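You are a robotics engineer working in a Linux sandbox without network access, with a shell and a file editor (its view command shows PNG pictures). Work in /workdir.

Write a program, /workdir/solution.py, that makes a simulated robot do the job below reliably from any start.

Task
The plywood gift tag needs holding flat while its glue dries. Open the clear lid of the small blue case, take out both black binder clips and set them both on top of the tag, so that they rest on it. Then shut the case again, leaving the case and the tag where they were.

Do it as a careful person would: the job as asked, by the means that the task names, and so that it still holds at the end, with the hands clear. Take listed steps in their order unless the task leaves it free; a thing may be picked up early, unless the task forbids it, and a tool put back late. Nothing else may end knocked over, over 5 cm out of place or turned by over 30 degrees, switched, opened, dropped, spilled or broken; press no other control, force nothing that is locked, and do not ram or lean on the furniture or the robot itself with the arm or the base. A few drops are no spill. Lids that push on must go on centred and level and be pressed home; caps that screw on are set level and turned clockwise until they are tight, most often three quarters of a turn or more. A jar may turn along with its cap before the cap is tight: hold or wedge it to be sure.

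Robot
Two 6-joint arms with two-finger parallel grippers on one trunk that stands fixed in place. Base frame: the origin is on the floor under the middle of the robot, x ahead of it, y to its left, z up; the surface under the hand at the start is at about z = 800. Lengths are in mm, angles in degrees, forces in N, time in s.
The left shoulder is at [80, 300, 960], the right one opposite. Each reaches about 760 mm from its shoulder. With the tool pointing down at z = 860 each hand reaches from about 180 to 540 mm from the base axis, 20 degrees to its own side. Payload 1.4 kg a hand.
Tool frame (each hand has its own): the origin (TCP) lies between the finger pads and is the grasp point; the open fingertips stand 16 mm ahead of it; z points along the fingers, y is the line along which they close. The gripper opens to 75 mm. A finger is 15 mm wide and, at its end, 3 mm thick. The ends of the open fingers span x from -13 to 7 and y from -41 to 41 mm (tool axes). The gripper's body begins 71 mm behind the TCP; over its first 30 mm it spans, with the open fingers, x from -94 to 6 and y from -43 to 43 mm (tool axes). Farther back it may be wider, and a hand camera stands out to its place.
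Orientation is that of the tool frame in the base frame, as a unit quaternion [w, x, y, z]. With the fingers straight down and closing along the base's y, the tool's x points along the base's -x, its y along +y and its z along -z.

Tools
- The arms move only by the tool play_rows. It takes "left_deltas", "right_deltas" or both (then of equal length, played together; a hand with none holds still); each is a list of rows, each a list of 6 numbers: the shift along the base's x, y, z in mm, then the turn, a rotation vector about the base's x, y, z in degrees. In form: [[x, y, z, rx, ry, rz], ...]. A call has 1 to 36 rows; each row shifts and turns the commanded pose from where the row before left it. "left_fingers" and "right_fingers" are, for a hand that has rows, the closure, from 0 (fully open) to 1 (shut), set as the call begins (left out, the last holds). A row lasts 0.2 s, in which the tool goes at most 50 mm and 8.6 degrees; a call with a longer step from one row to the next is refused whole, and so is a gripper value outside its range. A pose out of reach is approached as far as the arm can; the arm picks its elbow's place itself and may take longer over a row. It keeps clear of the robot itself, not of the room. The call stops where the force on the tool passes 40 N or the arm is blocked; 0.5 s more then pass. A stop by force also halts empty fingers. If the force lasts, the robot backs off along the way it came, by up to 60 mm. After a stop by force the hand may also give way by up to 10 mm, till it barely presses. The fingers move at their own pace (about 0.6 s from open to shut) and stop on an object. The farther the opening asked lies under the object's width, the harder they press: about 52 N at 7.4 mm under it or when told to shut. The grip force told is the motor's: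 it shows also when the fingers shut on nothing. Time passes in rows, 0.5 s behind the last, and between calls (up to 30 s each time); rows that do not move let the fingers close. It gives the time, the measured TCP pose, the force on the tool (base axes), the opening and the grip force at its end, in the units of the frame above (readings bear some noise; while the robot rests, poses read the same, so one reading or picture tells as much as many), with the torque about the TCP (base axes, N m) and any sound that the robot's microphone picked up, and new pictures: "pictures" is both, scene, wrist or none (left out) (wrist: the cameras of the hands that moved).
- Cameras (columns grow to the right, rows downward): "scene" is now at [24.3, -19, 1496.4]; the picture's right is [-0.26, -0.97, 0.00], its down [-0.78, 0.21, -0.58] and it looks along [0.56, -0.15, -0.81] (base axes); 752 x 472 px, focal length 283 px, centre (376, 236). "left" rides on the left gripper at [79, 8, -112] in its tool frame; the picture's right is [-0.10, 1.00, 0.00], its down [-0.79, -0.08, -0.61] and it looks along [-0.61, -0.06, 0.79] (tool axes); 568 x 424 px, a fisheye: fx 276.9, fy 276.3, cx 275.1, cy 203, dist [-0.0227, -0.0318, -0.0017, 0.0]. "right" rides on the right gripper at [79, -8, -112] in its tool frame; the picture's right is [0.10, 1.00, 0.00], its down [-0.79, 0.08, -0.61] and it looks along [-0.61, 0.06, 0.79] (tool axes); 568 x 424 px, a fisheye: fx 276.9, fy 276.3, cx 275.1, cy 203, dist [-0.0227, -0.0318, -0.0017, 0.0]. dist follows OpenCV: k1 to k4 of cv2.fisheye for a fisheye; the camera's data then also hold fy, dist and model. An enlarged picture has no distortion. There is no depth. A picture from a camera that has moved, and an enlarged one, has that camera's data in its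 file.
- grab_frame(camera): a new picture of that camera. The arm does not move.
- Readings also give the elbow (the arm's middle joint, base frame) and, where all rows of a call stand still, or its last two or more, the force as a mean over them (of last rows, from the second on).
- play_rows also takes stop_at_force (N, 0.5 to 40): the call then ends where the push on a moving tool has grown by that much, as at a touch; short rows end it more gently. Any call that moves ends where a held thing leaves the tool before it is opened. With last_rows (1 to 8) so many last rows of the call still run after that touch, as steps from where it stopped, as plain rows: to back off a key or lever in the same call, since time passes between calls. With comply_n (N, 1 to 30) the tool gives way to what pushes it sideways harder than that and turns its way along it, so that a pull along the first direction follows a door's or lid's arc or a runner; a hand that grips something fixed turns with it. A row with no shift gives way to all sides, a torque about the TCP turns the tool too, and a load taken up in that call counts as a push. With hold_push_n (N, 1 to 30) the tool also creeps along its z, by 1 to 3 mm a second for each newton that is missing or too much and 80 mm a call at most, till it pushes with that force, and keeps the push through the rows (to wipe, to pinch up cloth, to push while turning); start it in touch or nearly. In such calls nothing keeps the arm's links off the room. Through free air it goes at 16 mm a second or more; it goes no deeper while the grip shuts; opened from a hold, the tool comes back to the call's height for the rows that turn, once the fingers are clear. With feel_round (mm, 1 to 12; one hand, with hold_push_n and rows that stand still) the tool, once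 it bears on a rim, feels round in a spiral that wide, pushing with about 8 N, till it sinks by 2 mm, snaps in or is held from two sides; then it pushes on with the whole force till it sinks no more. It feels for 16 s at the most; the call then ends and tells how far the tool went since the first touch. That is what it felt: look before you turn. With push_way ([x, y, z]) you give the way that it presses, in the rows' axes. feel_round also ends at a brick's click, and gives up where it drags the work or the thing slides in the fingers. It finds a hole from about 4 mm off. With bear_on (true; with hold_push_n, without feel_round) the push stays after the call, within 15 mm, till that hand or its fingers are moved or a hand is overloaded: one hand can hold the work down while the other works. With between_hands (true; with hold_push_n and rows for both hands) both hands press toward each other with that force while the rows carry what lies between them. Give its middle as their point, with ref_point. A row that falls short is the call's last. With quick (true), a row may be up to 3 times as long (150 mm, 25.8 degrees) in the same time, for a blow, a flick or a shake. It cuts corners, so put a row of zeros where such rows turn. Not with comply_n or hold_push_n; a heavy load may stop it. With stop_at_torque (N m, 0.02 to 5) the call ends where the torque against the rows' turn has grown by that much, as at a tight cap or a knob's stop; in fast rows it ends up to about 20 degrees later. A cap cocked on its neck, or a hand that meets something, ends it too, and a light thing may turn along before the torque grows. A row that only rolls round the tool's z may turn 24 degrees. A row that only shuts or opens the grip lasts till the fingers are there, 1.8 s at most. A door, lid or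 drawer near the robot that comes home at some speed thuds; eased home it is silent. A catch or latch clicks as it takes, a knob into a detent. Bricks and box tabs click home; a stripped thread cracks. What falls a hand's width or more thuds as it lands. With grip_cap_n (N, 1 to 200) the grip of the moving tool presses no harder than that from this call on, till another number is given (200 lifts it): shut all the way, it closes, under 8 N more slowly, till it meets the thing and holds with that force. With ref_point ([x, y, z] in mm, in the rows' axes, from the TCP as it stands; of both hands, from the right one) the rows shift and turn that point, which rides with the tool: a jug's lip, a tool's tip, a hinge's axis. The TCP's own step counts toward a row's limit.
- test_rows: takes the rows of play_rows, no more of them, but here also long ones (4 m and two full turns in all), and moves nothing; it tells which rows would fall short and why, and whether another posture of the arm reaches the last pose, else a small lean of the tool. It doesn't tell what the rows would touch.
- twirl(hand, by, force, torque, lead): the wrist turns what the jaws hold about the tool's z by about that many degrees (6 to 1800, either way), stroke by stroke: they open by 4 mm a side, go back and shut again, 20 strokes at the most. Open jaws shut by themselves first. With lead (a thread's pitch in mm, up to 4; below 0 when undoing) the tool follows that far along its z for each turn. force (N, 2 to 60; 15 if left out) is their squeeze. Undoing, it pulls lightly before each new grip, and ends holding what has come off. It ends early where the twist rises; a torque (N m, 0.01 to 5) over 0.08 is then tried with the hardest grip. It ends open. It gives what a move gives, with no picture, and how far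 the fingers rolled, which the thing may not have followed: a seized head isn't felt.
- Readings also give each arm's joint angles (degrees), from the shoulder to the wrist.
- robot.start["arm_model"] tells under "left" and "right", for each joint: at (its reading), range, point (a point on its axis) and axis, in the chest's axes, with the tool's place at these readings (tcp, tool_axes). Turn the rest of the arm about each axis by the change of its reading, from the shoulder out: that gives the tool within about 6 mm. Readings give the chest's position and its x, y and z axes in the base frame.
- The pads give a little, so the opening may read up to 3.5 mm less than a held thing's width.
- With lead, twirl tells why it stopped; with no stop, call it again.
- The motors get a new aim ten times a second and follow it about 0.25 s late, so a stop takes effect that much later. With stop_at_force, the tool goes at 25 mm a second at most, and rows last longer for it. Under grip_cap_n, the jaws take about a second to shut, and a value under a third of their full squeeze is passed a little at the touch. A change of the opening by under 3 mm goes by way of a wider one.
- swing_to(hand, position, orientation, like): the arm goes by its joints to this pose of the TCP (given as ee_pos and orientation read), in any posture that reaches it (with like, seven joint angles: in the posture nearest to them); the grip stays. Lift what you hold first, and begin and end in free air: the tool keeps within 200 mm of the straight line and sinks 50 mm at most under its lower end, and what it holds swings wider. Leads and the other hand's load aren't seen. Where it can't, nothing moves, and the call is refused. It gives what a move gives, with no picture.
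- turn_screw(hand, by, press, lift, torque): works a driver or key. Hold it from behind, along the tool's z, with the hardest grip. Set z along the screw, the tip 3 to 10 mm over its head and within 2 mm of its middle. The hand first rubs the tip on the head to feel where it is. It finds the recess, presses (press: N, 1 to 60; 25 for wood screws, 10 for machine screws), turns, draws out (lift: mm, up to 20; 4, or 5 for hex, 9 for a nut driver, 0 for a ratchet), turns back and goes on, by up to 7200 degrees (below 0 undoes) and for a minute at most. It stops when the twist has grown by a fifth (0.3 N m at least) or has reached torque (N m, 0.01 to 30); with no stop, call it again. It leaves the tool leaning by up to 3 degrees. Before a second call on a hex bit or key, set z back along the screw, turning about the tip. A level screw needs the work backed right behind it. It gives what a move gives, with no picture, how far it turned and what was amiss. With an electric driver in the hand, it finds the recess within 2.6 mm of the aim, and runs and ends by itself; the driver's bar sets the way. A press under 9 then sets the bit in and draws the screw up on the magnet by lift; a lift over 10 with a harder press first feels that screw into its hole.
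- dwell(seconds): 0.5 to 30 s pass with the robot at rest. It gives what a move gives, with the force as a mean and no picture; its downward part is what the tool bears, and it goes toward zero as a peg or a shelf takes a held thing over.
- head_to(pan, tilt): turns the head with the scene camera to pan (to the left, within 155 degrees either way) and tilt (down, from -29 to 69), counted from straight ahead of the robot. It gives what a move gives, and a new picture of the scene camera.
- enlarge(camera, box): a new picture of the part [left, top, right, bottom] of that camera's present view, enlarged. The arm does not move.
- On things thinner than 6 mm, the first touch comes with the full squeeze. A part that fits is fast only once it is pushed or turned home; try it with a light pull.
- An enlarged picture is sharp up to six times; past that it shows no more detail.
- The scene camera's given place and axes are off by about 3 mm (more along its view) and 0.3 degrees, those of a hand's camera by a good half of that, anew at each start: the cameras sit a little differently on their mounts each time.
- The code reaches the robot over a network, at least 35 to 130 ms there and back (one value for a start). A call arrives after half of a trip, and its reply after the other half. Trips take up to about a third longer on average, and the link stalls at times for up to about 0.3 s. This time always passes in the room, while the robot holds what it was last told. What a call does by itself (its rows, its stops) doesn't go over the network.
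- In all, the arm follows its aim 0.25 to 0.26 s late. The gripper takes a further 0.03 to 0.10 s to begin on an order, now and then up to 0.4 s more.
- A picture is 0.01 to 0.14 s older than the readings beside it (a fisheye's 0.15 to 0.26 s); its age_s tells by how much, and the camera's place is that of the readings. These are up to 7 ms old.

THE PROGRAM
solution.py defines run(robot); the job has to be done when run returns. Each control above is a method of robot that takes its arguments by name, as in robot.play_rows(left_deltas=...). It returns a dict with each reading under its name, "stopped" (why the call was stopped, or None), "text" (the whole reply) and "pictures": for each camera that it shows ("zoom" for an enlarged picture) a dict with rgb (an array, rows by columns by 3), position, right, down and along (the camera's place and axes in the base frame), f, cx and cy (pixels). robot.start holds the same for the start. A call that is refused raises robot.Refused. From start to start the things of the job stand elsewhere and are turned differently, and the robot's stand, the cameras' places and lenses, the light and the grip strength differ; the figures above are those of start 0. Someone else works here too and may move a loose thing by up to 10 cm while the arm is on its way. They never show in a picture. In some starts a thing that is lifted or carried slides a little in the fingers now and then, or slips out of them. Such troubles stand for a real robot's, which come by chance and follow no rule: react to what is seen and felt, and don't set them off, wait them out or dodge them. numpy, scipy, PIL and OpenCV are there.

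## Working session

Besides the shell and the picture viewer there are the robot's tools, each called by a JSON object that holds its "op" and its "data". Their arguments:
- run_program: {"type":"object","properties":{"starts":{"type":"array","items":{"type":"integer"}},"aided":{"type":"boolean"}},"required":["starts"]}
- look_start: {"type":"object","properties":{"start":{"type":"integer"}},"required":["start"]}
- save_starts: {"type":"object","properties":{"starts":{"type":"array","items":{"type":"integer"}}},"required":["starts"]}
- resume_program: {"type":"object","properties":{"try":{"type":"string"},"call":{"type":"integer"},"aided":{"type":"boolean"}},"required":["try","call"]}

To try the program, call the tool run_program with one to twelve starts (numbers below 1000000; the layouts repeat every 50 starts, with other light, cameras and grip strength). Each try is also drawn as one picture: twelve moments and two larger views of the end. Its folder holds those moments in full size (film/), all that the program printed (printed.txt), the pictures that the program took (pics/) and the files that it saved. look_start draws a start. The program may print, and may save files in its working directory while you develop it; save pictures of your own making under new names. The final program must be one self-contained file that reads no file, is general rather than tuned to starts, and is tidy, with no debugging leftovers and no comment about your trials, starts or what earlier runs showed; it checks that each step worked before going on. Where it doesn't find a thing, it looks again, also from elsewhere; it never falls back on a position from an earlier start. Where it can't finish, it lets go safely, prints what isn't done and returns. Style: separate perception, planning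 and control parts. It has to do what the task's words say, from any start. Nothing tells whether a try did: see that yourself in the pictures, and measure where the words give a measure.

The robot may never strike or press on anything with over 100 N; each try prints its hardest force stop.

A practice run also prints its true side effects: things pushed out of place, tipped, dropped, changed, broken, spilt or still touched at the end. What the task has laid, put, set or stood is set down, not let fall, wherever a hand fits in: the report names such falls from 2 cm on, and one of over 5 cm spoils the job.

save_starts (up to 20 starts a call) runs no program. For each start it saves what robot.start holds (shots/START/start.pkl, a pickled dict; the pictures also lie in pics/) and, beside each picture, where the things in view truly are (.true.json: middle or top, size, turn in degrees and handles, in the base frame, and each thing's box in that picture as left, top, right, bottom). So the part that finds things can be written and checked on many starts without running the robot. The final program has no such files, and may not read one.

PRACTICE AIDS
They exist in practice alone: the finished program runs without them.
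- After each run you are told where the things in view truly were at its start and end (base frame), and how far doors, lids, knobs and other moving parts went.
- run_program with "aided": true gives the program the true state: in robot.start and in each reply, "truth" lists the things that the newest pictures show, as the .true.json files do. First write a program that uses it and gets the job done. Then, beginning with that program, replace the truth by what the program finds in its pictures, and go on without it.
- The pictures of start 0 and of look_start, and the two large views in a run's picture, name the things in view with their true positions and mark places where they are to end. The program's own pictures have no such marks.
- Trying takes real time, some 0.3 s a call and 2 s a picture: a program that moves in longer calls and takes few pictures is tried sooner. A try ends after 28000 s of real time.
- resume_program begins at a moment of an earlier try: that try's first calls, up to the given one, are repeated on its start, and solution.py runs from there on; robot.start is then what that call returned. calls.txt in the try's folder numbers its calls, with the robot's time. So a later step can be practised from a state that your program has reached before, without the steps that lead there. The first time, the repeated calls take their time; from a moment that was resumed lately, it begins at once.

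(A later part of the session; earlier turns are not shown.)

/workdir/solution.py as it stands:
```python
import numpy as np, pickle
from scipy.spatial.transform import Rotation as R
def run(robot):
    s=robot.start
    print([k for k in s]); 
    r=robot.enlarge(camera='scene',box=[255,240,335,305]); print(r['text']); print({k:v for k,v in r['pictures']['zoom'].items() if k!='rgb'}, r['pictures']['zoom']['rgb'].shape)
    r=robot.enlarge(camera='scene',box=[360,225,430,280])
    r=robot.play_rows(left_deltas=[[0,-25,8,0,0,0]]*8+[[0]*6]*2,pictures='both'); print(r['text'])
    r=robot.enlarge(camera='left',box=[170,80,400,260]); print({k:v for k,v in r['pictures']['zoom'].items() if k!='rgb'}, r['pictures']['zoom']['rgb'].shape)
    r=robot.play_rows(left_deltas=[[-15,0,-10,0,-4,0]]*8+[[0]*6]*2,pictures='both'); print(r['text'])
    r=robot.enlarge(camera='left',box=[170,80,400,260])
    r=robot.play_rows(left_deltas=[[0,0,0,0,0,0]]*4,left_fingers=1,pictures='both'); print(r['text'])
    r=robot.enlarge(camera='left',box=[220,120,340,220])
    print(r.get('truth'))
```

```bash
cd /workdir; ls -R runs/003_start0; cut -c1-600 runs/003_start0/printed.txt; cat runs/003_start0/calls.txt
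```

```text
runs/003_start0:
calls.txt
film
film.png
pics
printed.txt
solution.py

runs/003_start0/film:
00_0s.png
01_0s.png
02_3s.png
03_3s.png
04_3s.png
05_5s.png
06_5s.png
07_7s.png
08_7s.png
09_7s.png
10_7s.png
11_7s.png

runs/003_start0/pics:
000_left.json
000_left.png
000_right.json
000_right.png
000_scene.json
000_scene.png
001_zoom.json
001_zoom.png
002_zoom.json
002_zoom.png
003_left.json
003_left.png
003_scene.json
003_scene.png
004_zoom.json
004_zoom.png
005_left.json
005_left.png
005_scene.json
005_scene.png
006_zoom.json
006_zoom.png
007_left.json
007_left.png
007_scene.json
007_scene.png
008_zoom.json
008_zoom.png
['stopped', 'text', 'time', 'left_ee_pos', 'left_orientation', 'left_force', 'left_moment', 'left_grip_width', 'left_grip_force', 'left_joint angles', 'left_elbow', 'right_ee_pos', 'right_orientation', 'right_force', 'right_moment', 'right_grip_width', 'right_grip_force', 'right_joint angles', 'right_elbow', 'chest position', 'chest axes', 'head pan, tilt', 'truth', 'pictures', 'arm_model']
7.26 times; it has an f, cx and cy of its own
{'position': array([  24.3,  -19. , 1496.4]), 'right': array([-0.2603, -0.9655,  0.    ]), 'down': array([-0.7843,  0.2115, -0.5832]), 'along': array([ 0.5631, -0.1518, -0.8123]), 'f': 2055.9, 'cx': 964.2, 'cy': -29.0, 'age_s': 0.033} (472, 752, 3)
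time: 2.7
left_ee_pos: [396.5, 100.7, 953.2]
left_orientation: [0.004, 0.006, 1.0, 0.001]
left_force: [-6.1, 3.4, -1.9]
left_mean force: [-6.95, 3.51, -2.55]
left_moment: [-0.07, -0.02, -0.04]
left_grip_width: 75.0
left_grip_force: 0.0
left_joint angles: [27.8, 36.4, 0.0, 62.6, 80.6, 90.3, 27.1]
left_elbow: [216.1, 218.1, 1173.2]
right_ee_pos: [398.0, -301.0, 884.7]
right_orientation: [0.003, 0.001, 1.0, 0.002]
right_force: [0.1, -0.2, 0.3]
right_mean force: [0.18, 0.2, -0.32]
right_moment: [0.01, 0.03, -0.01]
right_grip_width: 75.0
right_grip_force: 0.1
right_joint angles: [-0.3, 26.7, 0.0, 93.3, 59.7, 89.7, -0.2]
right_elbow: [199.1, -301.0, 1196.0]
left joints allow a turn about the tool's z of: [150.0, -90.0]
chest position: [0.1, 0.0, 960.0]
chest axes: [[1.0, 0.0, 0.0], [0.0, 1.0, 0.0], [0.0, 0.0, 1.0]]
head pan, tilt: [-15.1, 54.3]
{'position': array([ 316.5,  109.1, 1064.4]), 'right': array([0.1093, 0.994 , 0.0027]), 'down': array([ 0.7802, -0.0875,  0.6194]), 'along': array([ 0.6159, -0.0656, -0.7851]), 'f': 585.8, 'cx': 255.3, 'cy': 371.5, 'age_s': 0.242} (568, 568, 3)
time: 5.4
left_ee_pos: [278.6, 99.6, 868.2]
left_orientation: [0.272, 0.006, 0.962, 0.005]
left_force: [2.4, -2.6, 0.2]
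left_mean force: [3.14, -3.3, -0.19]
left_moment: [0.06, 0.07, -0.04]
left_grip_width: 75.0
left_grip_force: 0.1
left_joint angles: [50.1, -0.9, 0.0, 133.6, 26.1, 114.0, 44.8]
left_elbow: [70.0, 287.9, 1224.0]
right_ee_pos: [398.0, -301.0, 884.7]
right_orientation: [0.003, 0.001, 1.0, 0.002]
right_force: [-0.4, -0.4, -0.1]
right_mean force: [0.17, 0.01, -0.43]
right_moment: [0.02, 0.03, -0.02]
right_grip_width: 75.0
right_grip_force: 0.0
right_joint angles: [-0.3, 26.7, 0.0, 93.3, 59.7, 89.7, -0.2]
right_elbow: [199.1, -301.0, 1196.0]
left joints allow a turn about the tool's z of: [120.0, -70.0]
chest position: [0.1, 0.0, 960.0]
chest axes: [[1.0, 0.0, 0.0], [0.0, 1.0, 0.0], [0.0, 0.0, 1.0]]
head pan, tilt: [-15.1, 54.3]
time: 7.3
left_ee_pos: [279.0, 99.7, 868.3]
left_orientation: [0.273, 0.004, 0.962, 0.006]
left_force: [2.1, -1.8, -0.2]
left_mean force: [2.24, -1.71, -0.14]
left_moment: [0.01, 0.07, -0.06]
left_grip_width: 0.0
left_grip_force: 39.6
left_joint angles: [50.1, -0.9, 0.0, 133.6, 26.0, 114.2, 45.1]
left_elbow: [70.0, 287.9, 1224.0]
right_ee_pos: [398.0, -301.0, 884.7]
right_orientation: [0.003, 0.001, 1.0, 0.002]
right_force: [-0.3, -0.7, 0.1]
right_mean force: [0.04, -0.02, 0.03]
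right_moment: [-0.03, 0.02, 0.01]
right_grip_width: 75.0
right_grip_force: 0.1
right_joint angles: [-0.3, 26.7, 0.0, 93.3, 59.7, 89.7, -0.2]
right_elbow: [199.1, -301.0, 1196.0]
left joints allow a turn about the tool's z of: [170.0, -70.0]
chest position: [0.1, 0.0, 960.0]
chest axes: [[1.0, 0.0, 0.0], [0.0, 1.0, 0.0], [0.0, 0.0, 1.0]]
head pan, tilt: [-15.1, 54.3]
[{'name': 'clip case lid', 'centre': [434.0, 100.0, 831.0], 'handles': [[384.0, 100.0, 831.0]], 'moves': 'turns', 'axis': [0.0, 1.0, 0.0], 'pivot': [481.0, 100.0, 831.0], 'now': -0.0, 'shut_open': [0.0, 120.0]}, {'name': 'binder clip', 'centre': [435.0, 125.0, 811.0], 'size': [32.0, 53.0, 17.0], 'yaw': -85.0, 'tilt': 0, 'foot_top_z': [802.0, 819.0]}, {'name': 'plywood gift tag', 'centre': [443.0, -176.0, 801.0], 'size': [84.0, 48.0, 3.0], 'yaw': -169.0, 'tilt': 0, 'foot_top_z': [800.0, 803.0]}, {'name': 'binder clip', 'centre': [435.0, 75.0, 811.0], 'size': [32.0, 53.0, 17.0], 'yaw': -85.0, 't
1 0.1 s enlarge
2 0.2 s enlarge
3 2.7 s play_rows
4 2.8 s enlarge
5 5.4 s play_rows
6 5.5 s enlarge
7 7.3 s play_rows
8 7.3 s enlarge
```

View /workdir/runs/003_start0/film.png

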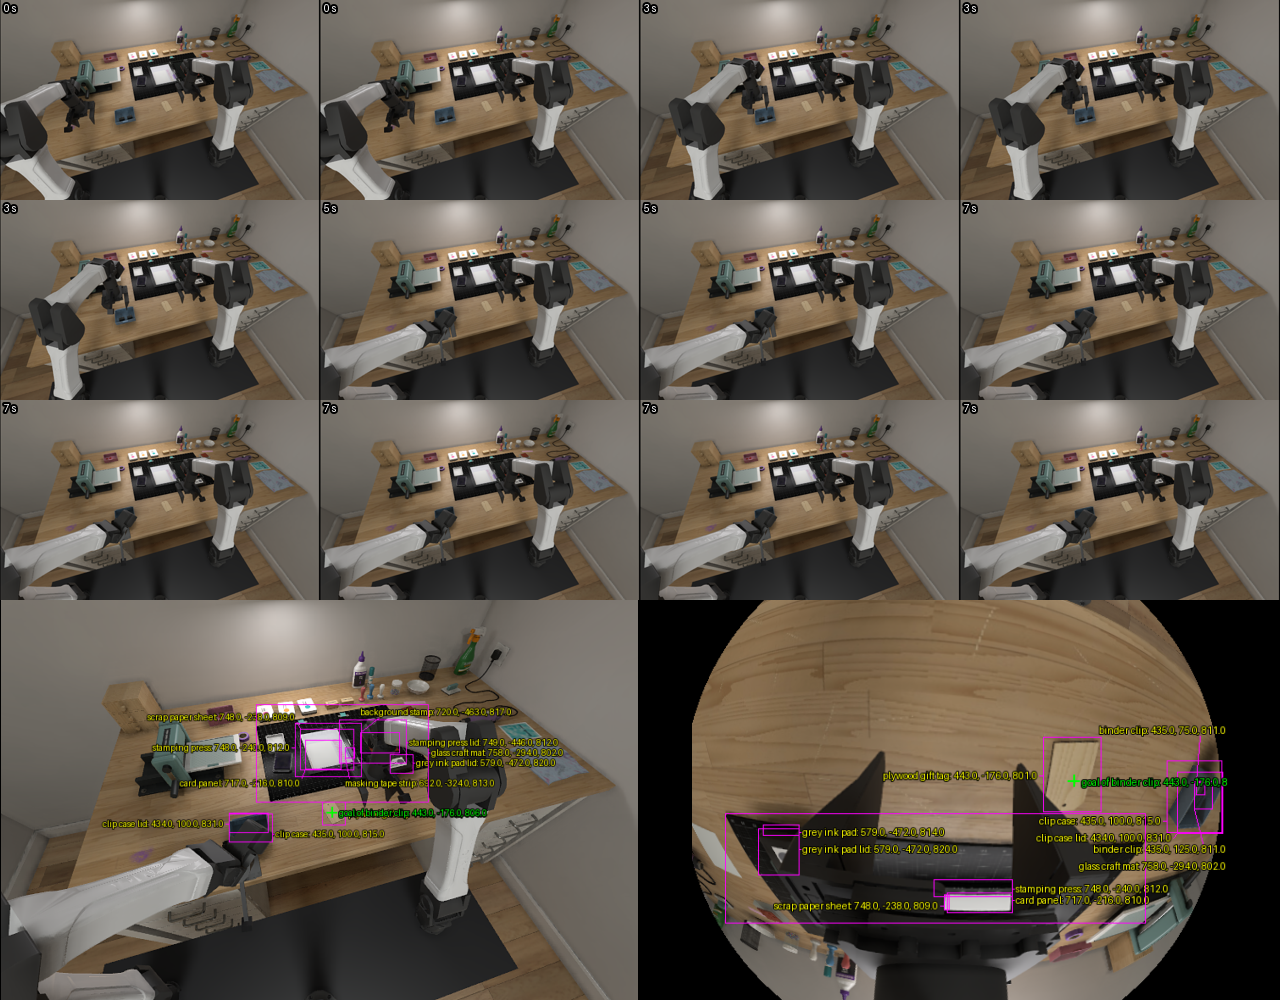

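```bash
cd /workdir; cat > mm.py <<'E'
import sys,cv2,numpy as np
# usage: mm.py out cols height files...
out,cols,H=sys.argv[1],int(sys.argv[2]),int(sys.argv[3])
ims=[cv2.imread(f) for f in sys.argv[4:]]
ims=[cv2.resize(i,(int(i.shape[1]*H/i.shape[0]),H),interpolation=cv2.INTER_AREA if i.shape[0]>H else cv2.INTER_CUBIC) for i in ims]
for i,f in zip(ims,sys.argv[4:]): cv2.putText(i,'/'.join(f.split('/')[-3:]).replace('pics/','')[-34:],(3,14),0,0.45,(0,255,255),1)
rows=[np.hstack(ims[i:i+cols]) for i in range(0,len(ims),cols)]
W=max(r.shape[1] for r in rows)
cv2.imwrite(out,np.vstack([np.pad(r,((0,0),(0,W-r.shape[1]),(0,0))) for r in rows]))
E
P=runs/003_start0/pics; python3 mm.py m.png 3 500 $P/001_zoom.png $P/002_zoom.png $P/004_zoom.png $P/003_left.png $P/005_left.png $P/006_zoom.png $P/007_left.png $P/008_zoom.png
```

```text
(no output)
```

View /workdir/m.png

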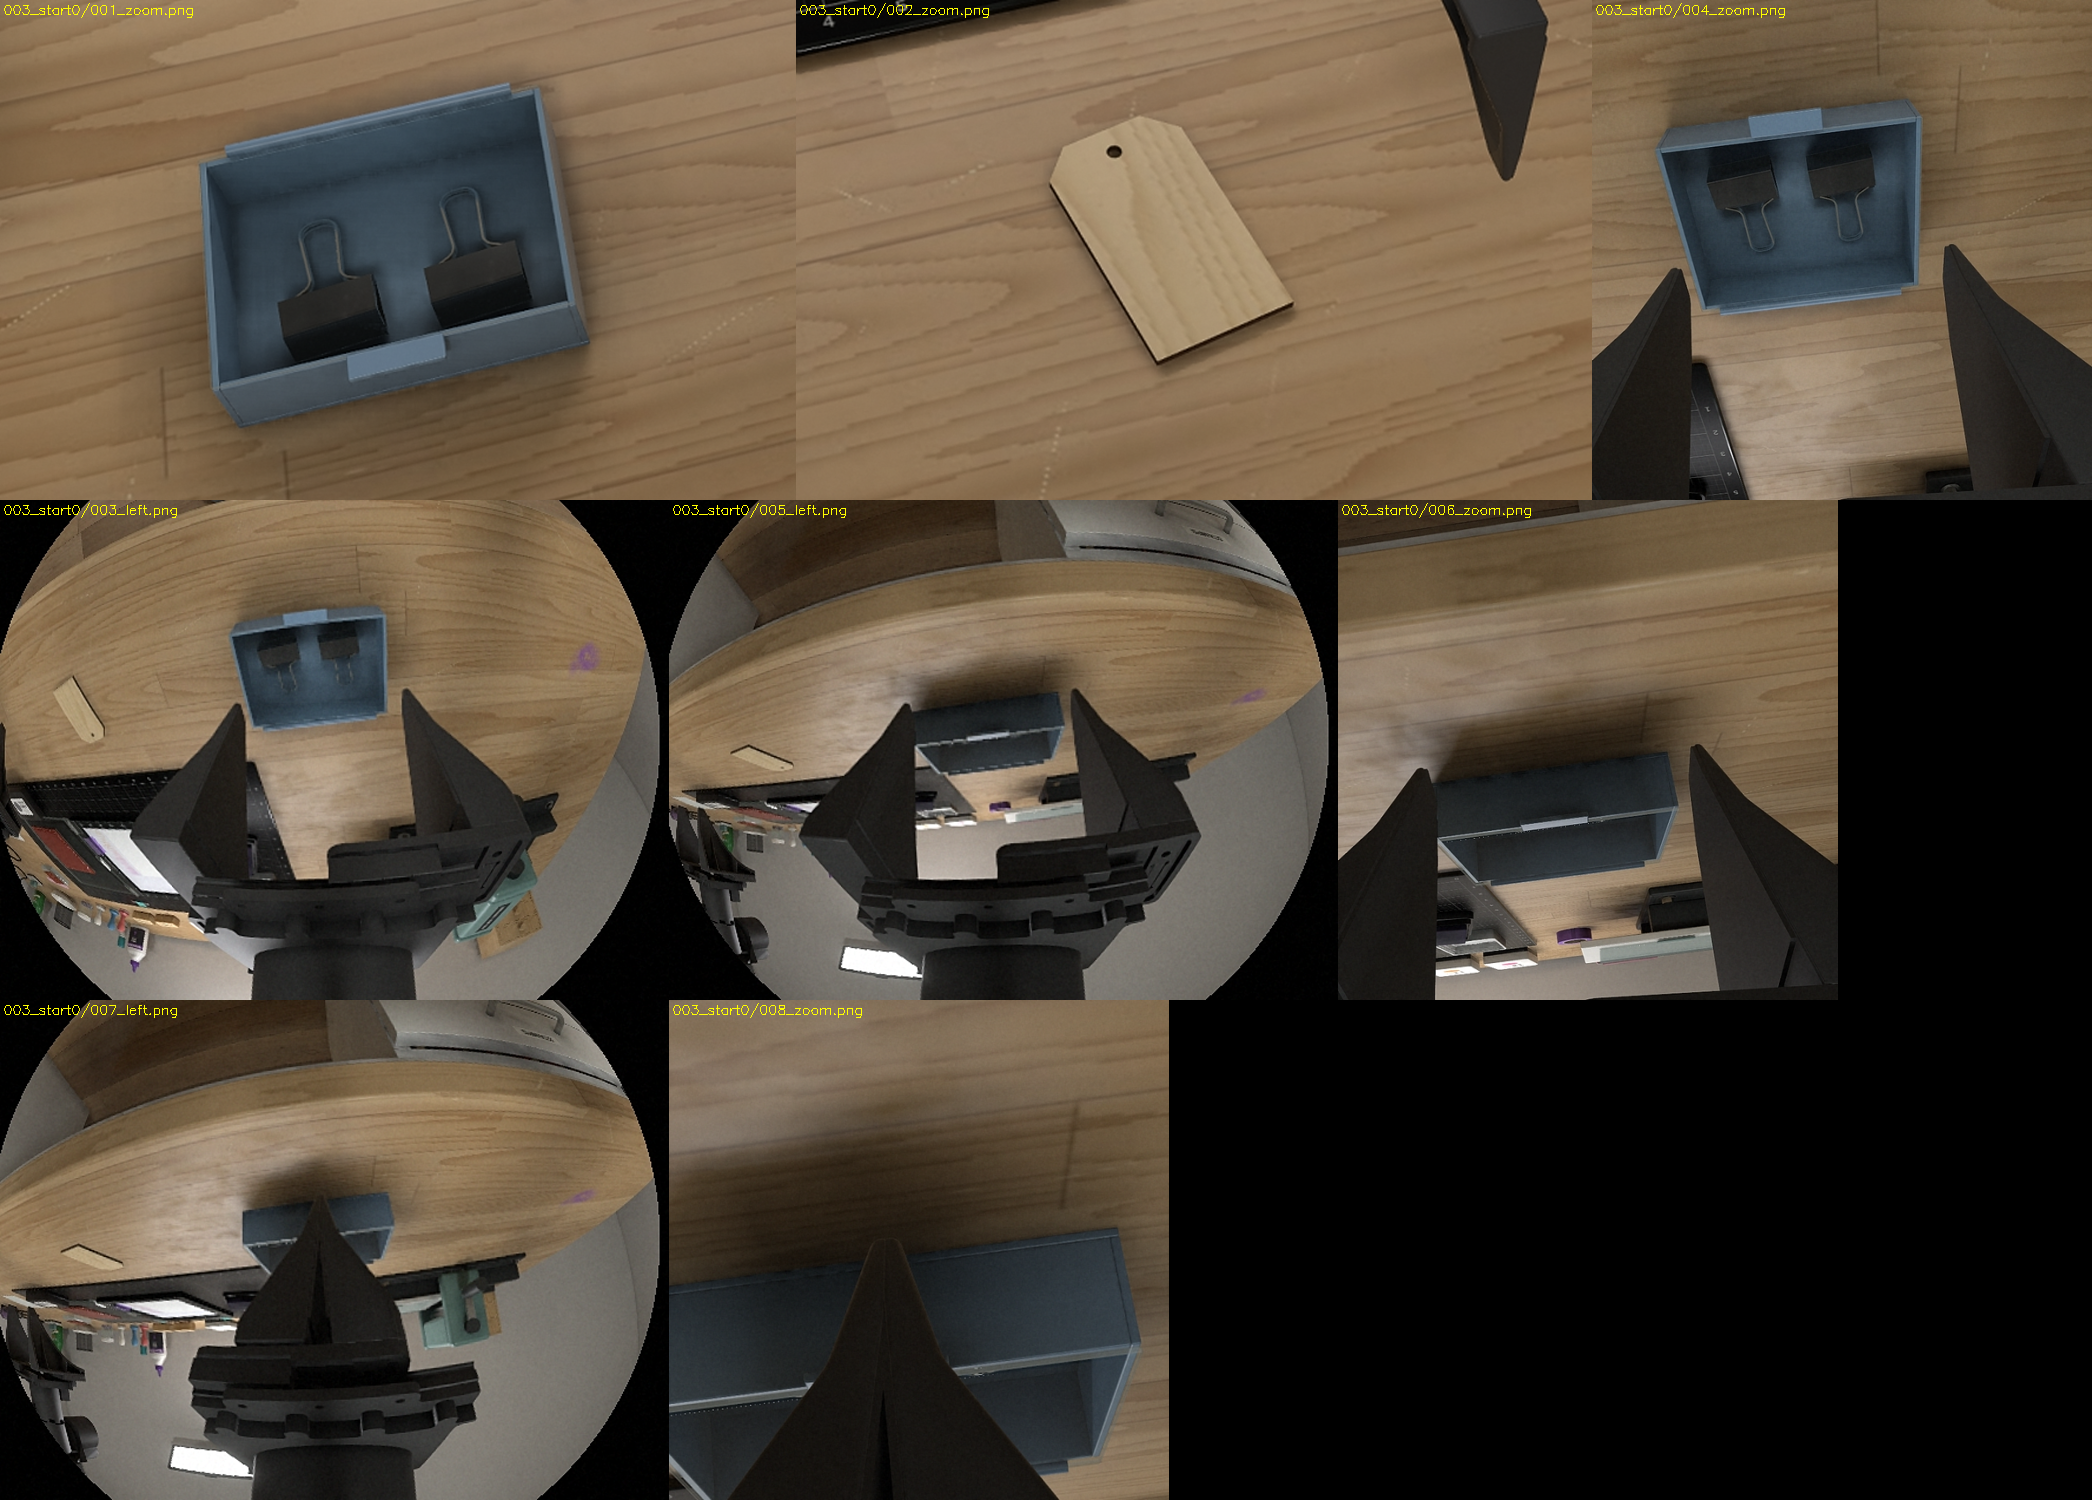

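```bash
mkdir -p /workdir/dev && cd /workdir/dev; cat > kin.py <<'E'
import numpy as np
from scipy.spatial.transform import Rotation as Rot
JOINTS=[0,1,3,4,5,6]
def pose(R,p):
    T=np.eye(4);T[:3,:3]=R;T[:3,3]=p;return T
def rodr(v):
    a=np.linalg.norm(v)
    if a<1e-12: return np.eye(3)
    x,y,z=np.asarray(v)/a
    K=np.array([[0,-z,y],[z,0,-x],[-y,x,0]])
    return np.eye(3)+np.sin(a)*K+(1-np.cos(a))*K@K
def rlog(R): return Rot.from_matrix(R).as_rotvec()
def reading(r,h):
    w,x,y,z=r[h+'_orientation']
    return pose(Rot.from_quat([x,y,z,w]).as_matrix(),r[h+'_ee_pos'])
def joints(r,h): return np.radians(np.array(r[h+'_joint angles'])[JOINTS])
class Chain:
    def __init__(s,start,h):
        m=start['arm_model'][h]
        A=np.array(start['chest axes']).T; o=np.array(start['chest position'])
        s.q0=np.radians(np.array(m['at'])[JOINTS]); s.lim=np.radians(np.array(m['range'])[JOINTS])
        s.pt=np.array(m['point'])[JOINTS]@A.T+o
        ax=np.array(m['axis'])[JOINTS]@A.T; s.ax=ax/np.linalg.norm(ax,axis=1,keepdims=True)
        s.T0=pose(Rot.from_matrix(A@np.array(m['tool_axes']).T).as_matrix(),A@np.array(m['tcp'])+o)
    def fk(s,q,jac=False):
        R=np.eye(3);t=np.zeros(3);P=[];W=[]
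        for i in range(6):
            P.append(R@s.pt[i]+t);W.append(R@s.ax[i])
            Ri=rodr(s.ax[i]*(q[i]-s.q0[i]))
            t=t+R@(s.pt[i]-Ri@s.pt[i]);R=R@Ri
        T=pose(R,t)@s.T0
        if not jac: return T
        P=np.array(P);W=np.array(W)
        return T,np.vstack([np.cross(W,T[:3,3]-P).T,W.T]),P
    def ik(s,T,q=None):
        q=s.q0.copy() if q is None else q.copy()
        w=np.array([1,1,1,200,200,200.])
        for it in range(40):
            C,J,_=s.fk(q,True)
            e=np.r_[T[:3,3]-C[:3,3],rlog(T[:3,:3]@C[:3,:3].T)]*w
            if np.linalg.norm(e)<0.05: return q
            J=J*w[:,None]
            d=np.linalg.solve(J.T@J+25*np.eye(6),J.T@e)
            q=q+d*min(1,0.4/np.abs(d).max())
        return None
    def margin(s,q): return np.degrees(np.minimum(q-s.lim[:,0],s.lim[:,1]-q))
def tool(p,yaw=0,pitch=0,roll=0):
    # yaw about z, pitch forward, roll about the heading
    R=rodr([0,0,np.radians(yaw)])@rodr([np.radians(roll),0,0])@rodr([0,-np.radians(pitch),0])@np.diag([-1.,1,-1])
    return pose(R,p)
E
cat > t1.py <<'E'
from kin import *
import pickle
d=pickle.load(open('../shots/0/start.pkl','rb'))
L=Chain(d,'left');Rr=Chain(d,'right')
np.set_printoptions(precision=1,suppress=True,linewidth=200)
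for q in ([27.8,36.4,62.6,80.6,90.3,27.1],[50.1,-0.9,133.6,26.1,114.0,44.8]): print(L.fk(np.radians(q))[:3,3])
def show(C,p,yaw,pitches):
    out=[]
    for pt in pitches:
        q=C.ik(tool(p,yaw,pt)); out.append('%d:'%pt+('--' if q is None else '%.0f(j%d)'%(C.margin(q).min(),C.margin(q).argmin())))
    return ' '.join(out)
P=[0,10,15,20,25,30,35,40,45]
for p in [(425,75),(425,175),(475,25),(525,25),(525,175),(525,75)]:
    print('clip',p,'L',show(L,(*p,818),5,P),'| R',show(Rr,(*p,818),5,P))
for p in [(443,-176),(582,-125),(590,-53),(547,-241),(354,-186),(504,-4),(376,-15),(472,-119),(400,0),(350,0),(450,-30)]:
    a=np.degrees(np.arctan2(p[1]-300,p[0]-60));b=np.degrees(np.arctan2(p[1]+300,p[0]-60))
    print('tag',p,'L %.0f'%a,show(L,(*p,820),a,P),'| R %.0f'%b,show(Rr,(*p,820),b,P))
for p in [(630,50,925),(630,150,925),(590,50,935),(530,100,925)]:
    print('lid',p,show(L,p,0,[20,30,40,50,60,70,80]))
E
python3 t1.py
```

```text
[396.7 100.9 952.8]
[278.7  99.9 868.2]
clip (425, 75) L 0:28(j3) 10:42(j3) 15:48(j3) 20:55(j3) 25:62(j3) 30:68(j3) 35:63(j2) 40:59(j2) 45:54(j2) | R 0:-- 10:13(j3) 15:27(j3) 20:36(j3) 25:44(j3) 30:52(j3) 35:60(j3) 40:60(j4) 45:56(j4)
clip (425, 175) L 0:35(j3) 10:49(j3) 15:56(j3) 20:63(j3) 25:59(j2) 30:54(j2) 35:48(j2) 40:43(j2) 45:39(j2) | R 0:-- 10:-- 15:-- 20:-- 25:-- 30:-- 35:-- 40:36(j2) 45:47(j2)
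clip (475, 25) L 0:-- 10:26(j3) 15:35(j3) 20:43(j3) 25:51(j3) 30:58(j3) 35:65(j4) 40:61(j4) 45:58(j4) | R 0:-- 10:-- 15:27(j3) 20:38(j3) 25:47(j3) 30:56(j3) 35:64(j3) 40:65(j4) 45:62(j4)
clip (525, 25) L 0:-- 10:-- 15:18(j3) 20:32(j3) 25:43(j3) 30:52(j3) 35:60(j3) 40:63(j4) 45:60(j4) | R 0:-- 10:-- 15:-- 20:-- 25:36(j3) 30:48(j3) 35:58(j3) 40:66(j1) 45:64(j4)
clip (525, 175) L 0:8(j3) 10:33(j3) 15:42(j3) 20:51(j3) 25:60(j3) 30:68(j3) 35:74(j2) 40:68(j2) 45:63(j2) | R 0:-- 10:-- 15:-- 20:-- 25:-- 30:-- 35:-- 40:-- 45:--
clip (525, 75) L 0:-- 10:19(j3) 15:31(j3) 20:41(j3) 25:50(j3) 30:59(j3) 35:67(j3) 40:66(j4) 45:63(j4) | R 0:-- 10:-- 15:-- 20:-- 25:-- 30:-- 35:41(j2) 40:53(j2) 45:61(j1)
tag (443, -176) L -51 0:-- 10:-- 15:-- 20:-- 25:-- 30:-- 35:44(j2) 40:58(j2) 45:63(j1) | R 18 0:31(j3) 10:47(j3) 15:55(j3) 20:63(j3) 25:62(j2) 30:56(j2) 35:50(j2) 40:45(j2) 45:39(j2)
tag (582, -125) L -39 0:-- 10:-- 15:-- 20:-- 25:-- 30:-- 35:-- 40:-- 45:-- | R 19 0:-- 10:-- 15:-- 20:35(j3) 25:48(j3) 30:59(j3) 35:69(j3) 40:73(j1) 45:76(j1)
tag (590, -53) L -34 0:-- 10:-- 15:-- 20:-- 25:-- 30:-- 35:-- 40:40(j2) 45:54(j2) | R 25 0:-- 10:-- 15:-- 20:-- 25:26(j2) 30:48(j2) 35:61(j2) 40:66(j1) 45:69(j1)
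tag (547, -241) L -48 0:-- 10:-- 15:-- 20:-- 25:-- 30:-- 35:-- 40:-- 45:-- | R 7 0:-- 10:30(j3) 15:41(j3) 20:51(j3) 25:60(j3) 30:69(j3) 35:75(j2) 40:69(j2) 45:63(j2)
tag (354, -186) L -59 0:-- 10:-- 15:-- 20:-- 25:42(j3) 30:55(j3) 35:66(j3) 40:70(j1) 45:72(j1) | R 21 0:43(j3) 10:56(j2) 15:51(j2) 20:45(j2) 25:40(j2) 30:34(j2) 35:29(j2) 40:24(j2) 45:19(j2)
tag (504, -4) L -34 0:-- 10:-- 15:25(j3) 20:39(j3) 25:51(j3) 30:61(j3) 35:71(j3) 40:76(j1) 45:77(j2) | R 34 0:-- 10:-- 15:27(j3) 20:41(j3) 25:52(j3) 30:62(j3) 35:72(j3) 40:77(j1) 45:76(j2)
tag (376, -15) L -45 0:22(j3) 10:40(j3) 15:49(j3) 20:58(j3) 25:66(j3) 30:68(j2) 35:62(j2) 40:56(j2) 45:51(j2) | R 42 0:27(j3) 10:44(j3) 15:52(j3) 20:60(j3) 25:69(j2) 30:62(j2) 35:56(j2) 40:51(j2) 45:45(j2)
tag (472, -119) L -45 0:-- 10:-- 15:-- 20:-- 25:20(j2) 30:46(j2) 35:59(j2) 40:65(j1) 45:68(j1) | R 24 0:21(j3) 10:40(j3) 15:49(j3) 20:57(j3) 25:66(j3) 30:69(j2) 35:63(j2) 40:57(j2) 45:52(j2)
tag (400, 0) L -41 0:19(j3) 10:39(j3) 15:48(j3) 20:57(j3) 25:65(j3) 30:70(j2) 35:64(j2) 40:58(j2) 45:52(j2) | R 41 0:19(j3) 10:39(j3) 15:48(j3) 20:57(j3) 25:65(j3) 30:70(j2) 35:64(j2) 40:58(j2) 45:52(j2)
tag (350, 0) L -46 0:28(j3) 10:45(j3) 15:53(j3) 20:61(j3) 25:66(j2) 30:60(j2) 35:54(j2) 40:48(j2) 45:43(j2) | R 46 0:28(j3) 10:45(j3) 15:53(j3) 20:61(j3) 25:66(j2) 30:60(j2) 35:54(j2) 40:48(j2) 45:43(j2)
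tag (450, -30) L -40 0:-- 10:23(j3) 15:36(j3) 20:47(j3) 25:56(j3) 30:66(j3) 35:76(j3) 40:75(j2) 45:69(j2) | R 35 0:11(j3) 10:35(j3) 15:44(j3) 20:53(j3) 25:62(j3) 30:71(j3) 35:70(j2) 40:64(j2) 45:58(j2)
lid (630, 50, 925) 20:-- 30:-- 40:-- 50:52(j2) 60:63(j4) 70:60(j4) 80:52(j3)
lid (630, 150, 925) 20:-- 30:-- 40:49(j3) 50:71(j3) 60:72(j4) 70:65(j3) 80:45(j3)
lid (590, 50, 935) 20:-- 30:-- 40:42(j3) 50:65(j3) 60:61(j4) 70:57(j4) 80:49(j3)
lid (530, 100, 925) 20:21(j3) 30:42(j3) 40:60(j3) 50:67(j4) 60:62(j4) 70:55(j2) 80:38(j3)
```

```bash
cd /workdir/dev; cat > h0.py <<'E'
import pickle
LOG=[]
class H:
    def __init__(s,robot):
        s.robot=robot; s.last=robot.start
        s.cmd={h:reading(robot.start,h) for h in ('left','right')}
        LOG.append(('start',robot.start))
    def call(s,name,**k):
        r=getattr(s.robot,name)(**k); LOG.append((name,r))
        if 'left_ee_pos' in r: s.last=r
        if r.get('stopped'): print('STOP',r['stopped'])
        return r
    def move(s,h,T,step=25,turn=6,still=2,fingers=None,**k):
        C=s.cmd[h]; d=T[:3,3]-C[:3,3]; w=np.degrees(rlog(T[:3,:3]@C[:3,:3].T))
        n=int(max(1,np.ceil(np.linalg.norm(d)/step),np.ceil(np.linalg.norm(w)/turn)))
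        rows=[(np.r_[d,w]/n).tolist()]*n+[[0.]*6]*still
        k[h+'_deltas']=rows
        if fingers is not None: k[h+'_fingers']=fingers
        r=s.call('play_rows',**k); s.cmd[h]=T.copy()
        M=reading(r,h); r['cmd']=T.copy(); r['hand']=h
        print(h,'to',T[:3,3].round(1),'err',(M[:3,3]-T[:3,3]).round(1),np.degrees(rlog(M[:3,:3]@T[:3,:3].T)).round(1),'F',r[h+'_force'],'w',r[h+'_grip_width'])
        return r
    def zoom_at(s,p,half):
        c=s.robot.start['pictures']['scene']
        d=np.array(p)-c['position']; z=d@c['along']
        u=c['cx']+c['f']*d@c['right']/z; v=c['cy']+c['f']*d@c['down']/z; k=half*c['f']/z
        return s.call('enlarge',camera='scene',box=[int(u-k),int(v-k*.62),int(u+k),int(v+k*.62)])
def dump():
    pickle.dump(LOG,open('log.pkl','wb'))
E
cat > e1.py <<'E'
def run(robot):
    a=H(robot)
    T={t['name']:t for t in robot.start['truth']}
    c=np.array(T['clip case']['centre']); g=np.array(T['plywood gift tag']['centre'])
    a.zoom_at([c[0]-20,c[1],800],230); a.zoom_at([g[0]-20,g[1],800],230); a.zoom_at(c,110); a.zoom_at(g,100)
    a.call('grab_frame',camera='left')
    for p,yaw,pt in [((c[0]-40,c[1]+100,900),0,25),((c[0]-10,c[1],900),0,25),((c[0]-10,c[1]+25,865),5,25),((c[0]-10,c[1]-25,865),5,25),((c[0]-80,c[1],870),0,35),((c[0]+60,c[1],930),0,45),((380,-20,880),-30,25),((380,-20,850),-60,25),((380,-20,850),0,25),((400,300,900),0,0)]:
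        a.move('left',tool(p,yaw,pt),pictures='wrist')
    for p,yaw,pt in [((g[0],g[1],900),10,25),((g[0],g[1],850),10,25),((g[0],g[1],850),50,25),((g[0],g[1],850),-30,25),((380,-20,880),30,25),((380,-20,850),60,25),((380,-20,850),0,25)]:
        a.move('right',tool(p,yaw,pt),pictures='wrist')
    dump()
E
cat kin.py h0.py e1.py > ../solution.py
```

```text
(no output)
```

{"op": "run_program", "data": {"starts": [0,1,7], "aided": true}}

```text
start 0: the program ran to its end; ended at 40 s after 22 calls; force stops 0; side effects: none; picture: runs/004_start0/film.png
truly, at the start (base frame, mm): clip case lid middle [434.0, 100.0, 831.0], turned to -0.0 degrees (shut 0.0, open 120.0); binder clip middle [435.0, 125.0, 811.0], turned -85.0 degrees; plywood gift tag middle [443.0, -176.0, 801.0], turned -169.0 degrees; binder clip middle [435.0, 75.0, 811.0], turned -85.0 degrees; clip case middle [435.0, 100.0, 815.0], turned -90.0 degrees; grey ink pad lid middle [579.0, -472.0, 820.0], turned 2.0 degrees; grey ink pad middle [579.0, -472.0, 814.0], turned 2.0 degrees; embosser crank middle [657.0, 325.0, 870.0], turned to 0.0 degrees (shut 0.0, open 360.0); stamps drawer middle [498.0, 365.0, 618.0], slid to 0.0 (shut 0.0, open 340.0); masking tape strip middle [692.0, -324.0, 813.0], turned -90.0 degrees; card panel middle [717.0, -216.0, 810.0], its own corners [[646.0, -163.0, 810.0], [648.0, -272.0, 810.0], [789.0, -269.0, 810.0], [787.0, -160.0, 810.0]], 100% lying open; scrap paper sheet middle [748.0, -238.0, 809.0], its own corners [[639.0, -156.0, 809.0], [640.0, -321.0, 809.0], [857.0, -320.0, 809.0], [856.0, -154.0, 809.0]], 100% lying open; stamping press middle [748.0, -240.0, 812.0], turned -90.0 degrees; background stamp middle [720.0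, -463.0, 817.0], turned -89.0 degrees; glass craft mat middle [758.0, -294.0, 802.0], turned -90.0 degrees; stamping press lid middle [749.0, -446.0, 812.0], turned to 181.0 degrees (shut 0.0, open 181.0)
truly, at the end (base frame, mm): clip case lid middle [434.0, 100.0, 831.0], turned to -0.0 degrees (shut 0.0, open 120.0); binder clip middle [435.0, 125.0, 811.0], turned -85.0 degrees; plywood gift tag middle [443.0, -176.0, 801.0], turned -169.0 degrees; binder clip middle [435.0, 75.0, 811.0], turned -85.0 degrees; clip case middle [435.0, 100.0, 815.0], turned -90.0 degrees; embosser crank middle [657.0, 325.0, 870.0], turned to 0.0 degrees (shut 0.0, open 360.0); stamps drawer middle [498.0, 365.0, 618.0], slid to 0.0 (shut 0.0, open 340.0); lilac ink pad middle [709.0, -54.0, 814.0], turned -105.0 degrees; card panel middle [717.0, -216.0, 810.0], its own corners [[646.0, -163.0, 810.0], [648.0, -272.0, 810.0], [789.0, -269.0, 810.0], [787.0, -160.0, 810.0]], 100% lying open; inks drawer middle [498.0, 365.0, 514.0], slid to 0.0 (shut 0.0, open 340.0); embossing folder leaf middle [800.0, 199.0, 852.0], turned to -0.0 degrees (shut 0.0, open 112.0); embosser platform middle [800.0, 199.0, 846.0], slid to 0.0 (shut 0.0, open 252.0); stamping press middle [748.0, -240.0, 812.0], turned -90.0 degrees; scrap paper sheet middle [748.0, -238.0, 809.0], its own corners [[639.0, -156.0, 809.0], [640.0, -321.0, 809.0], [857.0, -320.0, 809.0], [856.0, -154.0, 809.0]], 100% lying open; masking tape strip middle [692.0, -324.0, 813.0], turned -90.0 degrees; lilac ink pad lid middle [828.0, -45.0, 811.0], turned -91.0 degrees
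truly, parts that move: clip case lid turns from 0 (shut) to 120 (open) degrees: -0 at the start, -0 to -0 on the way, -0 at the end; embosser crank turns from 0 (shut) to 360 (open) degrees: 0 at the start, 0 to 0 on the way, 0 at the end; stamps drawer slides from 0 (shut) to 340 (open) mm: 0 at the start, 0 to 0 on the way, 0 at the end; stamping press lid turns from 0 (shut) to 181 (open) degrees: 181 at the start, 181 to 181 on the way, 181 at the end; embossing folder leaf turns from 0 (shut) to 112 (open) degrees: -0 at the start, -0 to -0 on the way, -0 at the end; embosser platform slides from 0 (shut) to 252 (open) mm: 0 at the start, 0 to 0 on the way, 0 at the end; inks drawer slides from 0 (shut) to 340 (open) mm: 0 at the start, 0 to 0 on the way, 0 at the end
left to [395. 200. 900.] err [ 1.1  1.1 -0.7] [0.  0.6 0. ] F [2.7, -0.4, 0.6] w 75.0
left to [425. 100. 900.] err [1.2 0.6 1.8] [-0.4 -0.2  0. ] F [-3.5, 2.6, -0.5] w 75.0
left to [425. 125. 865.] err [ 1.5 -2.   4. ] [-0.3 -0.3 -0.5] F [1.3, -0.5, 0.7] w 75.0
left to [425.  75. 865.] err [0.7 0.1 1.3] [-0.4 -0.2 -0.3] F [-3.8, 3.1, 0.3] w 75.0
left to [355. 100. 870.] err [ 2.3  0.3 -1.6] [0.  0.7 0.3] F [3.0, -2.4, -1.4] w 75.0
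left to [495. 100. 930.] err [-3.4 -1.2  3.2] [-0.3 -0.5  0.2] F [-4.2, 2.1, -2.0] w 75.0
left to [380. -20. 880.] err [1.5 3.2 2.7] [-0.3 -0.4  0.4] F [-2.5, 3.0, -0.3] w 75.0
left to [380. -20. 850.] err [ 1.7 -0.9  6.9] [-0.4 -0.6  0.2] F [-0.1, -0.3, 1.3] w 75.0
left to [380. -20. 850.] err [0.6 1.4 3.4] [-0.1 -0.2 -0.2] F [-2.3, 3.0, 0.6] w 75.0
left to [400. 300. 900.] err [0.3 1.3 1.3] [ 0.5 -0.5  0.1] F [-3.3, -0.9, 0.5] w 75.0
right to [ 443. -176.  900.] err [-0.2  0.4 -4.5] [0.  0.9 0.2] F [2.7, 0.6, 0.0] w 75.0
right to [ 443. -176.  850.] err [1.6 0.6 4.2] [ 0.3 -0.1  0.2] F [-0.6, -0.2, 1.6] w 75.0
right to [ 443. -176.  850.] err [-0.7  0.2  1.1] [-0.1 -0.7 -0. ] F [-3.6, -0.4, -0.1] w 75.0
right to [ 443. -176.  850.] err [-0.4 -1.   1.2] [ 0.4 -0.1  0.3] F [-3.4, -2.3, 0.4] w 75.0
right to [380. -20. 880.] err [-0.1 -2.1  0.4] [ 0.1 -0.4 -0.7] F [-1.5, -3.5, -0.2] w 75.0
right to [380. -20. 850.] err [0.3 2.1 3.5] [ 0.2 -0.5 -0.3] F [0.0, 0.6, 0.7] w 75.0
right to [380. -20. 850.] err [ 0.5 -1.1  1.7] [ 0.3 -0.1  0.3] F [-2.6, -4.2, -0.2] w 75.0

start 1: the program ran to its end; ended at 42 s after 22 calls; force stops 0; side effects: none; picture: runs/004_start1/film.png
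truly, at the start (base frame, mm): clip case lid middle [534.0, 100.0, 831.0], turned to -0.0 degrees (shut 0.0, open 120.0); binder clip middle [535.0, 125.0, 811.0], turned -85.0 degrees; plywood gift tag middle [460.0, -156.0, 801.0], turned -79.0 degrees; binder clip middle [535.0, 75.0, 811.0], turned -85.0 degrees; clip case middle [535.0, 100.0, 815.0], turned -90.0 degrees; grey ink pad lid middle [679.0, -472.0, 820.0], turned 2.0 degrees; grey ink pad middle [679.0, -472.0, 814.0], turned 2.0 degrees; stamps drawer middle [598.0, 365.0, 618.0], slid to 0.0 (shut 0.0, open 340.0); embosser crank middle [757.0, 325.0, 870.0], turned to 0.0 degrees (shut 0.0, open 360.0); masking tape strip middle [792.0, -324.0, 813.0], turned -90.0 degrees; inks drawer middle [598.0, 365.0, 514.0], slid to 0.0 (shut 0.0, open 340.0); card panel middle [817.0, -216.0, 810.0], its own corners [[746.0, -163.0, 810.0], [748.0, -272.0, 810.0], [889.0, -269.0, 810.0], [887.0, -160.0, 810.0]], 100% lying open
truly, at the end (base frame, mm): clip case lid middle [534.0, 100.0, 831.0], turned to -0.0 degrees (shut 0.0, open 120.0); binder clip middle [535.0, 125.0, 811.0], turned -85.0 degrees; plywood gift tag middle [460.0, -156.0, 801.0], turned -79.0 degrees; binder clip middle [535.0, 75.0, 811.0], turned -85.0 degrees; clip case middle [535.0, 100.0, 815.0], turned -90.0 degrees; leaf cling stamp middle [495.0, 337.0, 603.0], turned -87.0 degrees; star cling stamp middle [503.0, 401.0, 603.0], turned -91.0 degrees; stamps drawer middle [598.0, 365.0, 618.0], slid to 0.0 (shut 0.0, open 340.0); heart cling stamp middle [495.0, 465.0, 603.0], turned -95.0 degrees; embosser crank middle [757.0, 325.0, 870.0], turned to 0.0 degrees (shut 0.0, open 360.0); lilac ink pad middle [809.0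, -54.0, 814.0], turned -105.0 degrees; inks drawer middle [598.0, 365.0, 514.0], slid to 0.0 (shut 0.0, open 340.0)
truly, parts that move: clip case lid turns from 0 (shut) to 120 (open) degrees: -0 at the start, -0 to -0 on the way, -0 at the end; stamps drawer slides from 0 (shut) to 340 (open) mm: 0 at the start, 0 to 0 on the way, 0 at the end; embosser crank turns from 0 (shut) to 360 (open) degrees: 0 at the start, 0 to 0 on the way, 0 at the end; inks drawer slides from 0 (shut) to 340 (open) mm: 0 at the start, 0 to 0 on the way, 0 at the end; embossing folder leaf turns from 0 (shut) to 112 (open) degrees: -0 at the start, -0 to -0 on the way, -0 at the end; embosser platform slides from 0 (shut) to 252 (open) mm: 0 at the start, 0 to 0 on the way, 0 at the end
left to [495. 200. 900.] err [-2.4 -0.6  1.8] [-0.4  0.  -0.3] F [-3.8, 1.0, -0.6] w 74.9
left to [525. 100. 900.] err [-1.3  0.5  2.7] [-0.5 -0.2 -0.3] F [-6.2, 3.2, -0.7] w 74.9
left to [525. 125. 865.] err [ 0.3 -1.8  1.3] [-0.5  0.  -0.8] F [1.0, -0.5, 1.3] w 74.9
left to [525.  75. 865.] err [-0.2 -1.4  4.5] [-0.4 -0.2 -0.3] F [-4.7, 3.6, -0.1] w 74.9
left to [455. 100. 870.] err [ 0.5 -1.4 -4.9] [-0.2  0.6  0.2] F [4.4, -2.1, -0.6] w 74.9
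left to [595. 100. 930.] err [-2.2 -1.7  3.6] [-0.5 -0.6  0.3] F [-5.6, 3.2, -0.8] w 74.9
left to [380. -20. 880.] err [ 4.   0.6 -0.8] [ 0.  -0.1  0.2] F [2.7, -0.9, 0.2] w 74.9
left to [380. -20. 850.] err [-0.1 -1.6  6.2] [-0.3 -0.7  0.4] F [-1.1, 0.3, 1.6] w 74.9
left to [380. -20. 850.] err [1.3 0.4 3.8] [-0.3 -0.2 -0.5] F [-2.0, 2.8, 0.5] w 74.9
left to [400. 300. 900.] err [-0.6  2.   2.8] [ 0.1 -0.3  0.5] F [-3.1, 0.1, -0.8] w 74.9
right to [ 460. -156.  900.] err [-3.3 -2.1 -3.4] [-0.2  0.9  0.1] F [0.9, 0.7, -0.5] w 74.9
right to [ 460. -156.  850.] err [1.8 0.  4.9] [ 0.4 -0.4  0.2] F [0.1, -0.6, 2.1] w 74.9
right to [ 460. -156.  850.] err [-1.3  0.7  1. ] [-0.2 -0.5 -0.5] F [-4.5, 0.0, -0.8] w 74.9
right to [ 460. -156.  850.] err [ 0.3 -0.3  1.9] [ 0.6 -0.5  0. ] F [-3.8, -2.9, -0.4] w 74.9
right to [380. -20. 880.] err [-0.5 -3.8 -7.3] [-0.8  0.7 -0.5] F [-0.5, -0.3, -1.9] w 74.9
right to [380. -20. 850.] err [0.4 1.6 4.4] [ 0.3 -0.5 -0.1] F [-1.1, 0.6, 2.4] w 74.9
right to [380. -20. 850.] err [-0.3 -1.1  1.7] [ 0.3 -0.1  0.3] F [-2.1, -4.2, 0.2] w 74.9

start 7: the program ran to its end; ended at 41 s after 22 calls; force stops 0; side effects: none; picture: runs/004_start7/film.png
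truly, at the start (base frame, mm): clip case lid middle [484.0, 50.0, 831.0], turned to -0.0 degrees (shut 0.0, open 120.0); binder clip middle [485.0, 75.0, 811.0], turned -85.0 degrees; plywood gift tag middle [511.0, -111.0, 801.0], turned -37.0 degrees; binder clip middle [485.0, 25.0, 811.0], turned -85.0 degrees; clip case middle [485.0, 50.0, 815.0], turned -90.0 degrees; stamps drawer middle [548.0, 315.0, 618.0], slid to 0.0 (shut 0.0, open 340.0); embosser crank middle [707.0, 275.0, 870.0], turned to 0.0 degrees (shut 0.0, open 360.0); grey ink pad lid middle [629.0, -522.0, 820.0], turned 2.0 degrees; grey ink pad middle [629.0, -522.0, 814.0], turned 2.0 degrees; masking tape strip middle [742.0, -374.0, 813.0], turned -90.0 degrees; card panel middle [767.0, -266.0, 810.0], its own corners [[696.0, -213.0, 810.0], [698.0, -322.0, 810.0], [839.0, -319.0, 810.0], [837.0, -210.0, 810.0]], 100% lying open; inks drawer middle [548.0, 315.0, 514.0], slid to 0.0 (shut 0.0, open 340.0); stamping press middle [798.0, -290.0, 812.0], turned -90.0 degrees; scrap paper sheet middle [798.0, -288.0, 809.0], its own corners [[689.0, -206.0, 809.0], [690.0, -371.0, 809.0], [907.0, -370.0, 809.0], [906.0, -204.0, 809.0]], 100% lying open; lilac ink pad middle [759.0, -104.0, 814.0], turned -105.0 degrees; glass craft mat middle [808.0, -344.0, 802.0], turned -90.0 degrees
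truly, at the end (base frame, mm): clip case lid middle [484.0, 50.0, 831.0], turned to -0.0 degrees (shut 0.0, open 120.0); binder clip middle [485.0, 75.0, 811.0], turned -85.0 degrees; plywood gift tag middle [465.0, -64.0, 801.0], turned -36.0 degrees; binder clip middle [485.0, 25.0, 811.0], turned -85.0 degrees; clip case middle [485.0, 50.0, 815.0], turned -90.0 degrees; embosser crank middle [707.0, 275.0, 870.0], turned to 0.0 degrees (shut 0.0, open 360.0); stamps drawer middle [548.0, 315.0, 618.0], slid to 0.0 (shut 0.0, open 340.0); lilac ink pad middle [759.0, -104.0, 814.0], turned -105.0 degrees; inks drawer middle [548.0, 315.0, 514.0], slid to 0.0 (shut 0.0, open 340.0)
truly, parts that move: clip case lid turns from 0 (shut) to 120 (open) degrees: -0 at the start, -0 to -0 on the way, -0 at the end; stamps drawer slides from 0 (shut) to 340 (open) mm: 0 at the start, 0 to 0 on the way, 0 at the end; embosser crank turns from 0 (shut) to 360 (open) degrees: 0 at the start, 0 to 0 on the way, 0 at the end; inks drawer slides from 0 (shut) to 340 (open) mm: 0 at the start, 0 to 0 on the way, 0 at the end; embossing folder leaf turns from 0 (shut) to 112 (open) degrees: -0 at the start, -0 to -0 on the way, -0 at the end; embosser platform slides from 0 (shut) to 252 (open) mm: 0 at the start, 0 to 0 on the way, 0 at the end
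left to [445. 150. 900.] err [-0.2  0.9 -3.9] [-0.   0.9 -0.4] F [3.8, -1.5, 0.4] w 75.0
left to [475.  50. 900.] err [-0.3  0.9  3.9] [-0.5 -0.2 -0.2] F [-5.5, 4.8, -1.0] w 75.0
left to [475.  75. 865.] err [-1.5 -1.8 -1. ] [-0.1  0.5 -0.3] F [2.0, -1.1, 0.2] w 75.0
left to [475.  25. 865.] err [-1.1  1.1  4.6] [-0.5 -0.1 -0.3] F [-4.9, 4.4, -0.5] w 75.0
left to [405.  50. 870.] err [-0.2  1.2 -4.1] [-0.2  0.9  0.3] F [3.4, -2.5, -1.0] w 75.0
left to [545.  50. 930.] err [-1.8 -1.2  4.5] [-0.4 -0.2  0.3] F [-4.7, 3.5, -1.5] w 75.0
left to [380. -20. 880.] err [ 1.7  0.5 -2.5] [0.2 0.2 0.6] F [1.9, -0.6, -0.8] w 75.0
left to [380. -20. 850.] err [ 0.5 -2.4  6.9] [-0.2 -0.5  0.3] F [-0.9, 0.2, 2.1] w 75.0
left to [380. -20. 850.] err [0.9 0.6 3.9] [-0.7 -0.1 -0.1] F [-2.5, 3.4, 0.9] w 75.0
left to [400. 300. 900.] err [-1.4 -0.8  0.8] [ 0.1 -0.2  0.2] F [-5.2, -0.7, -2.1] w 75.0
right to [ 511. -111.  900.] err [-1.5 -0.1  2.7] [0.2 0.1 0.2] F [0.4, -0.7, 1.1] w 75.0
right to [ 511. -111.  850.] err [1.  0.5 6.9] [ 0.4 -0.5  0.2] F [-0.1, -0.1, 1.8] w 75.0
right to [ 511. -111.  850.] err [-0.4  0.8  2.7] [-0.2 -0.4 -0.3] F [-5.3, -1.5, -1.1] w 75.0
right to [ 511. -111.  850.] err [ 0.  -0.6  4.1] [ 0.2 -0.4  0.4] F [-2.7, -2.6, 0.0] w 75.0
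right to [380. -20. 880.] err [ 1.8 -0.5 -3.9] [-0.7  0.5 -0.3] F [3.3, 3.4, -0.7] w 75.0
right to [380. -20. 850.] err [0.2 1.8 4.9] [ 0.1 -0.4 -0.3] F [-0.7, 0.4, 1.6] w 75.0
right to [380. -20. 850.] err [ 0.2 -0.1  2.1] [ 0.2 -0.3  0.5] F [-2.4, -2.8, -0.2] w 75.0
```

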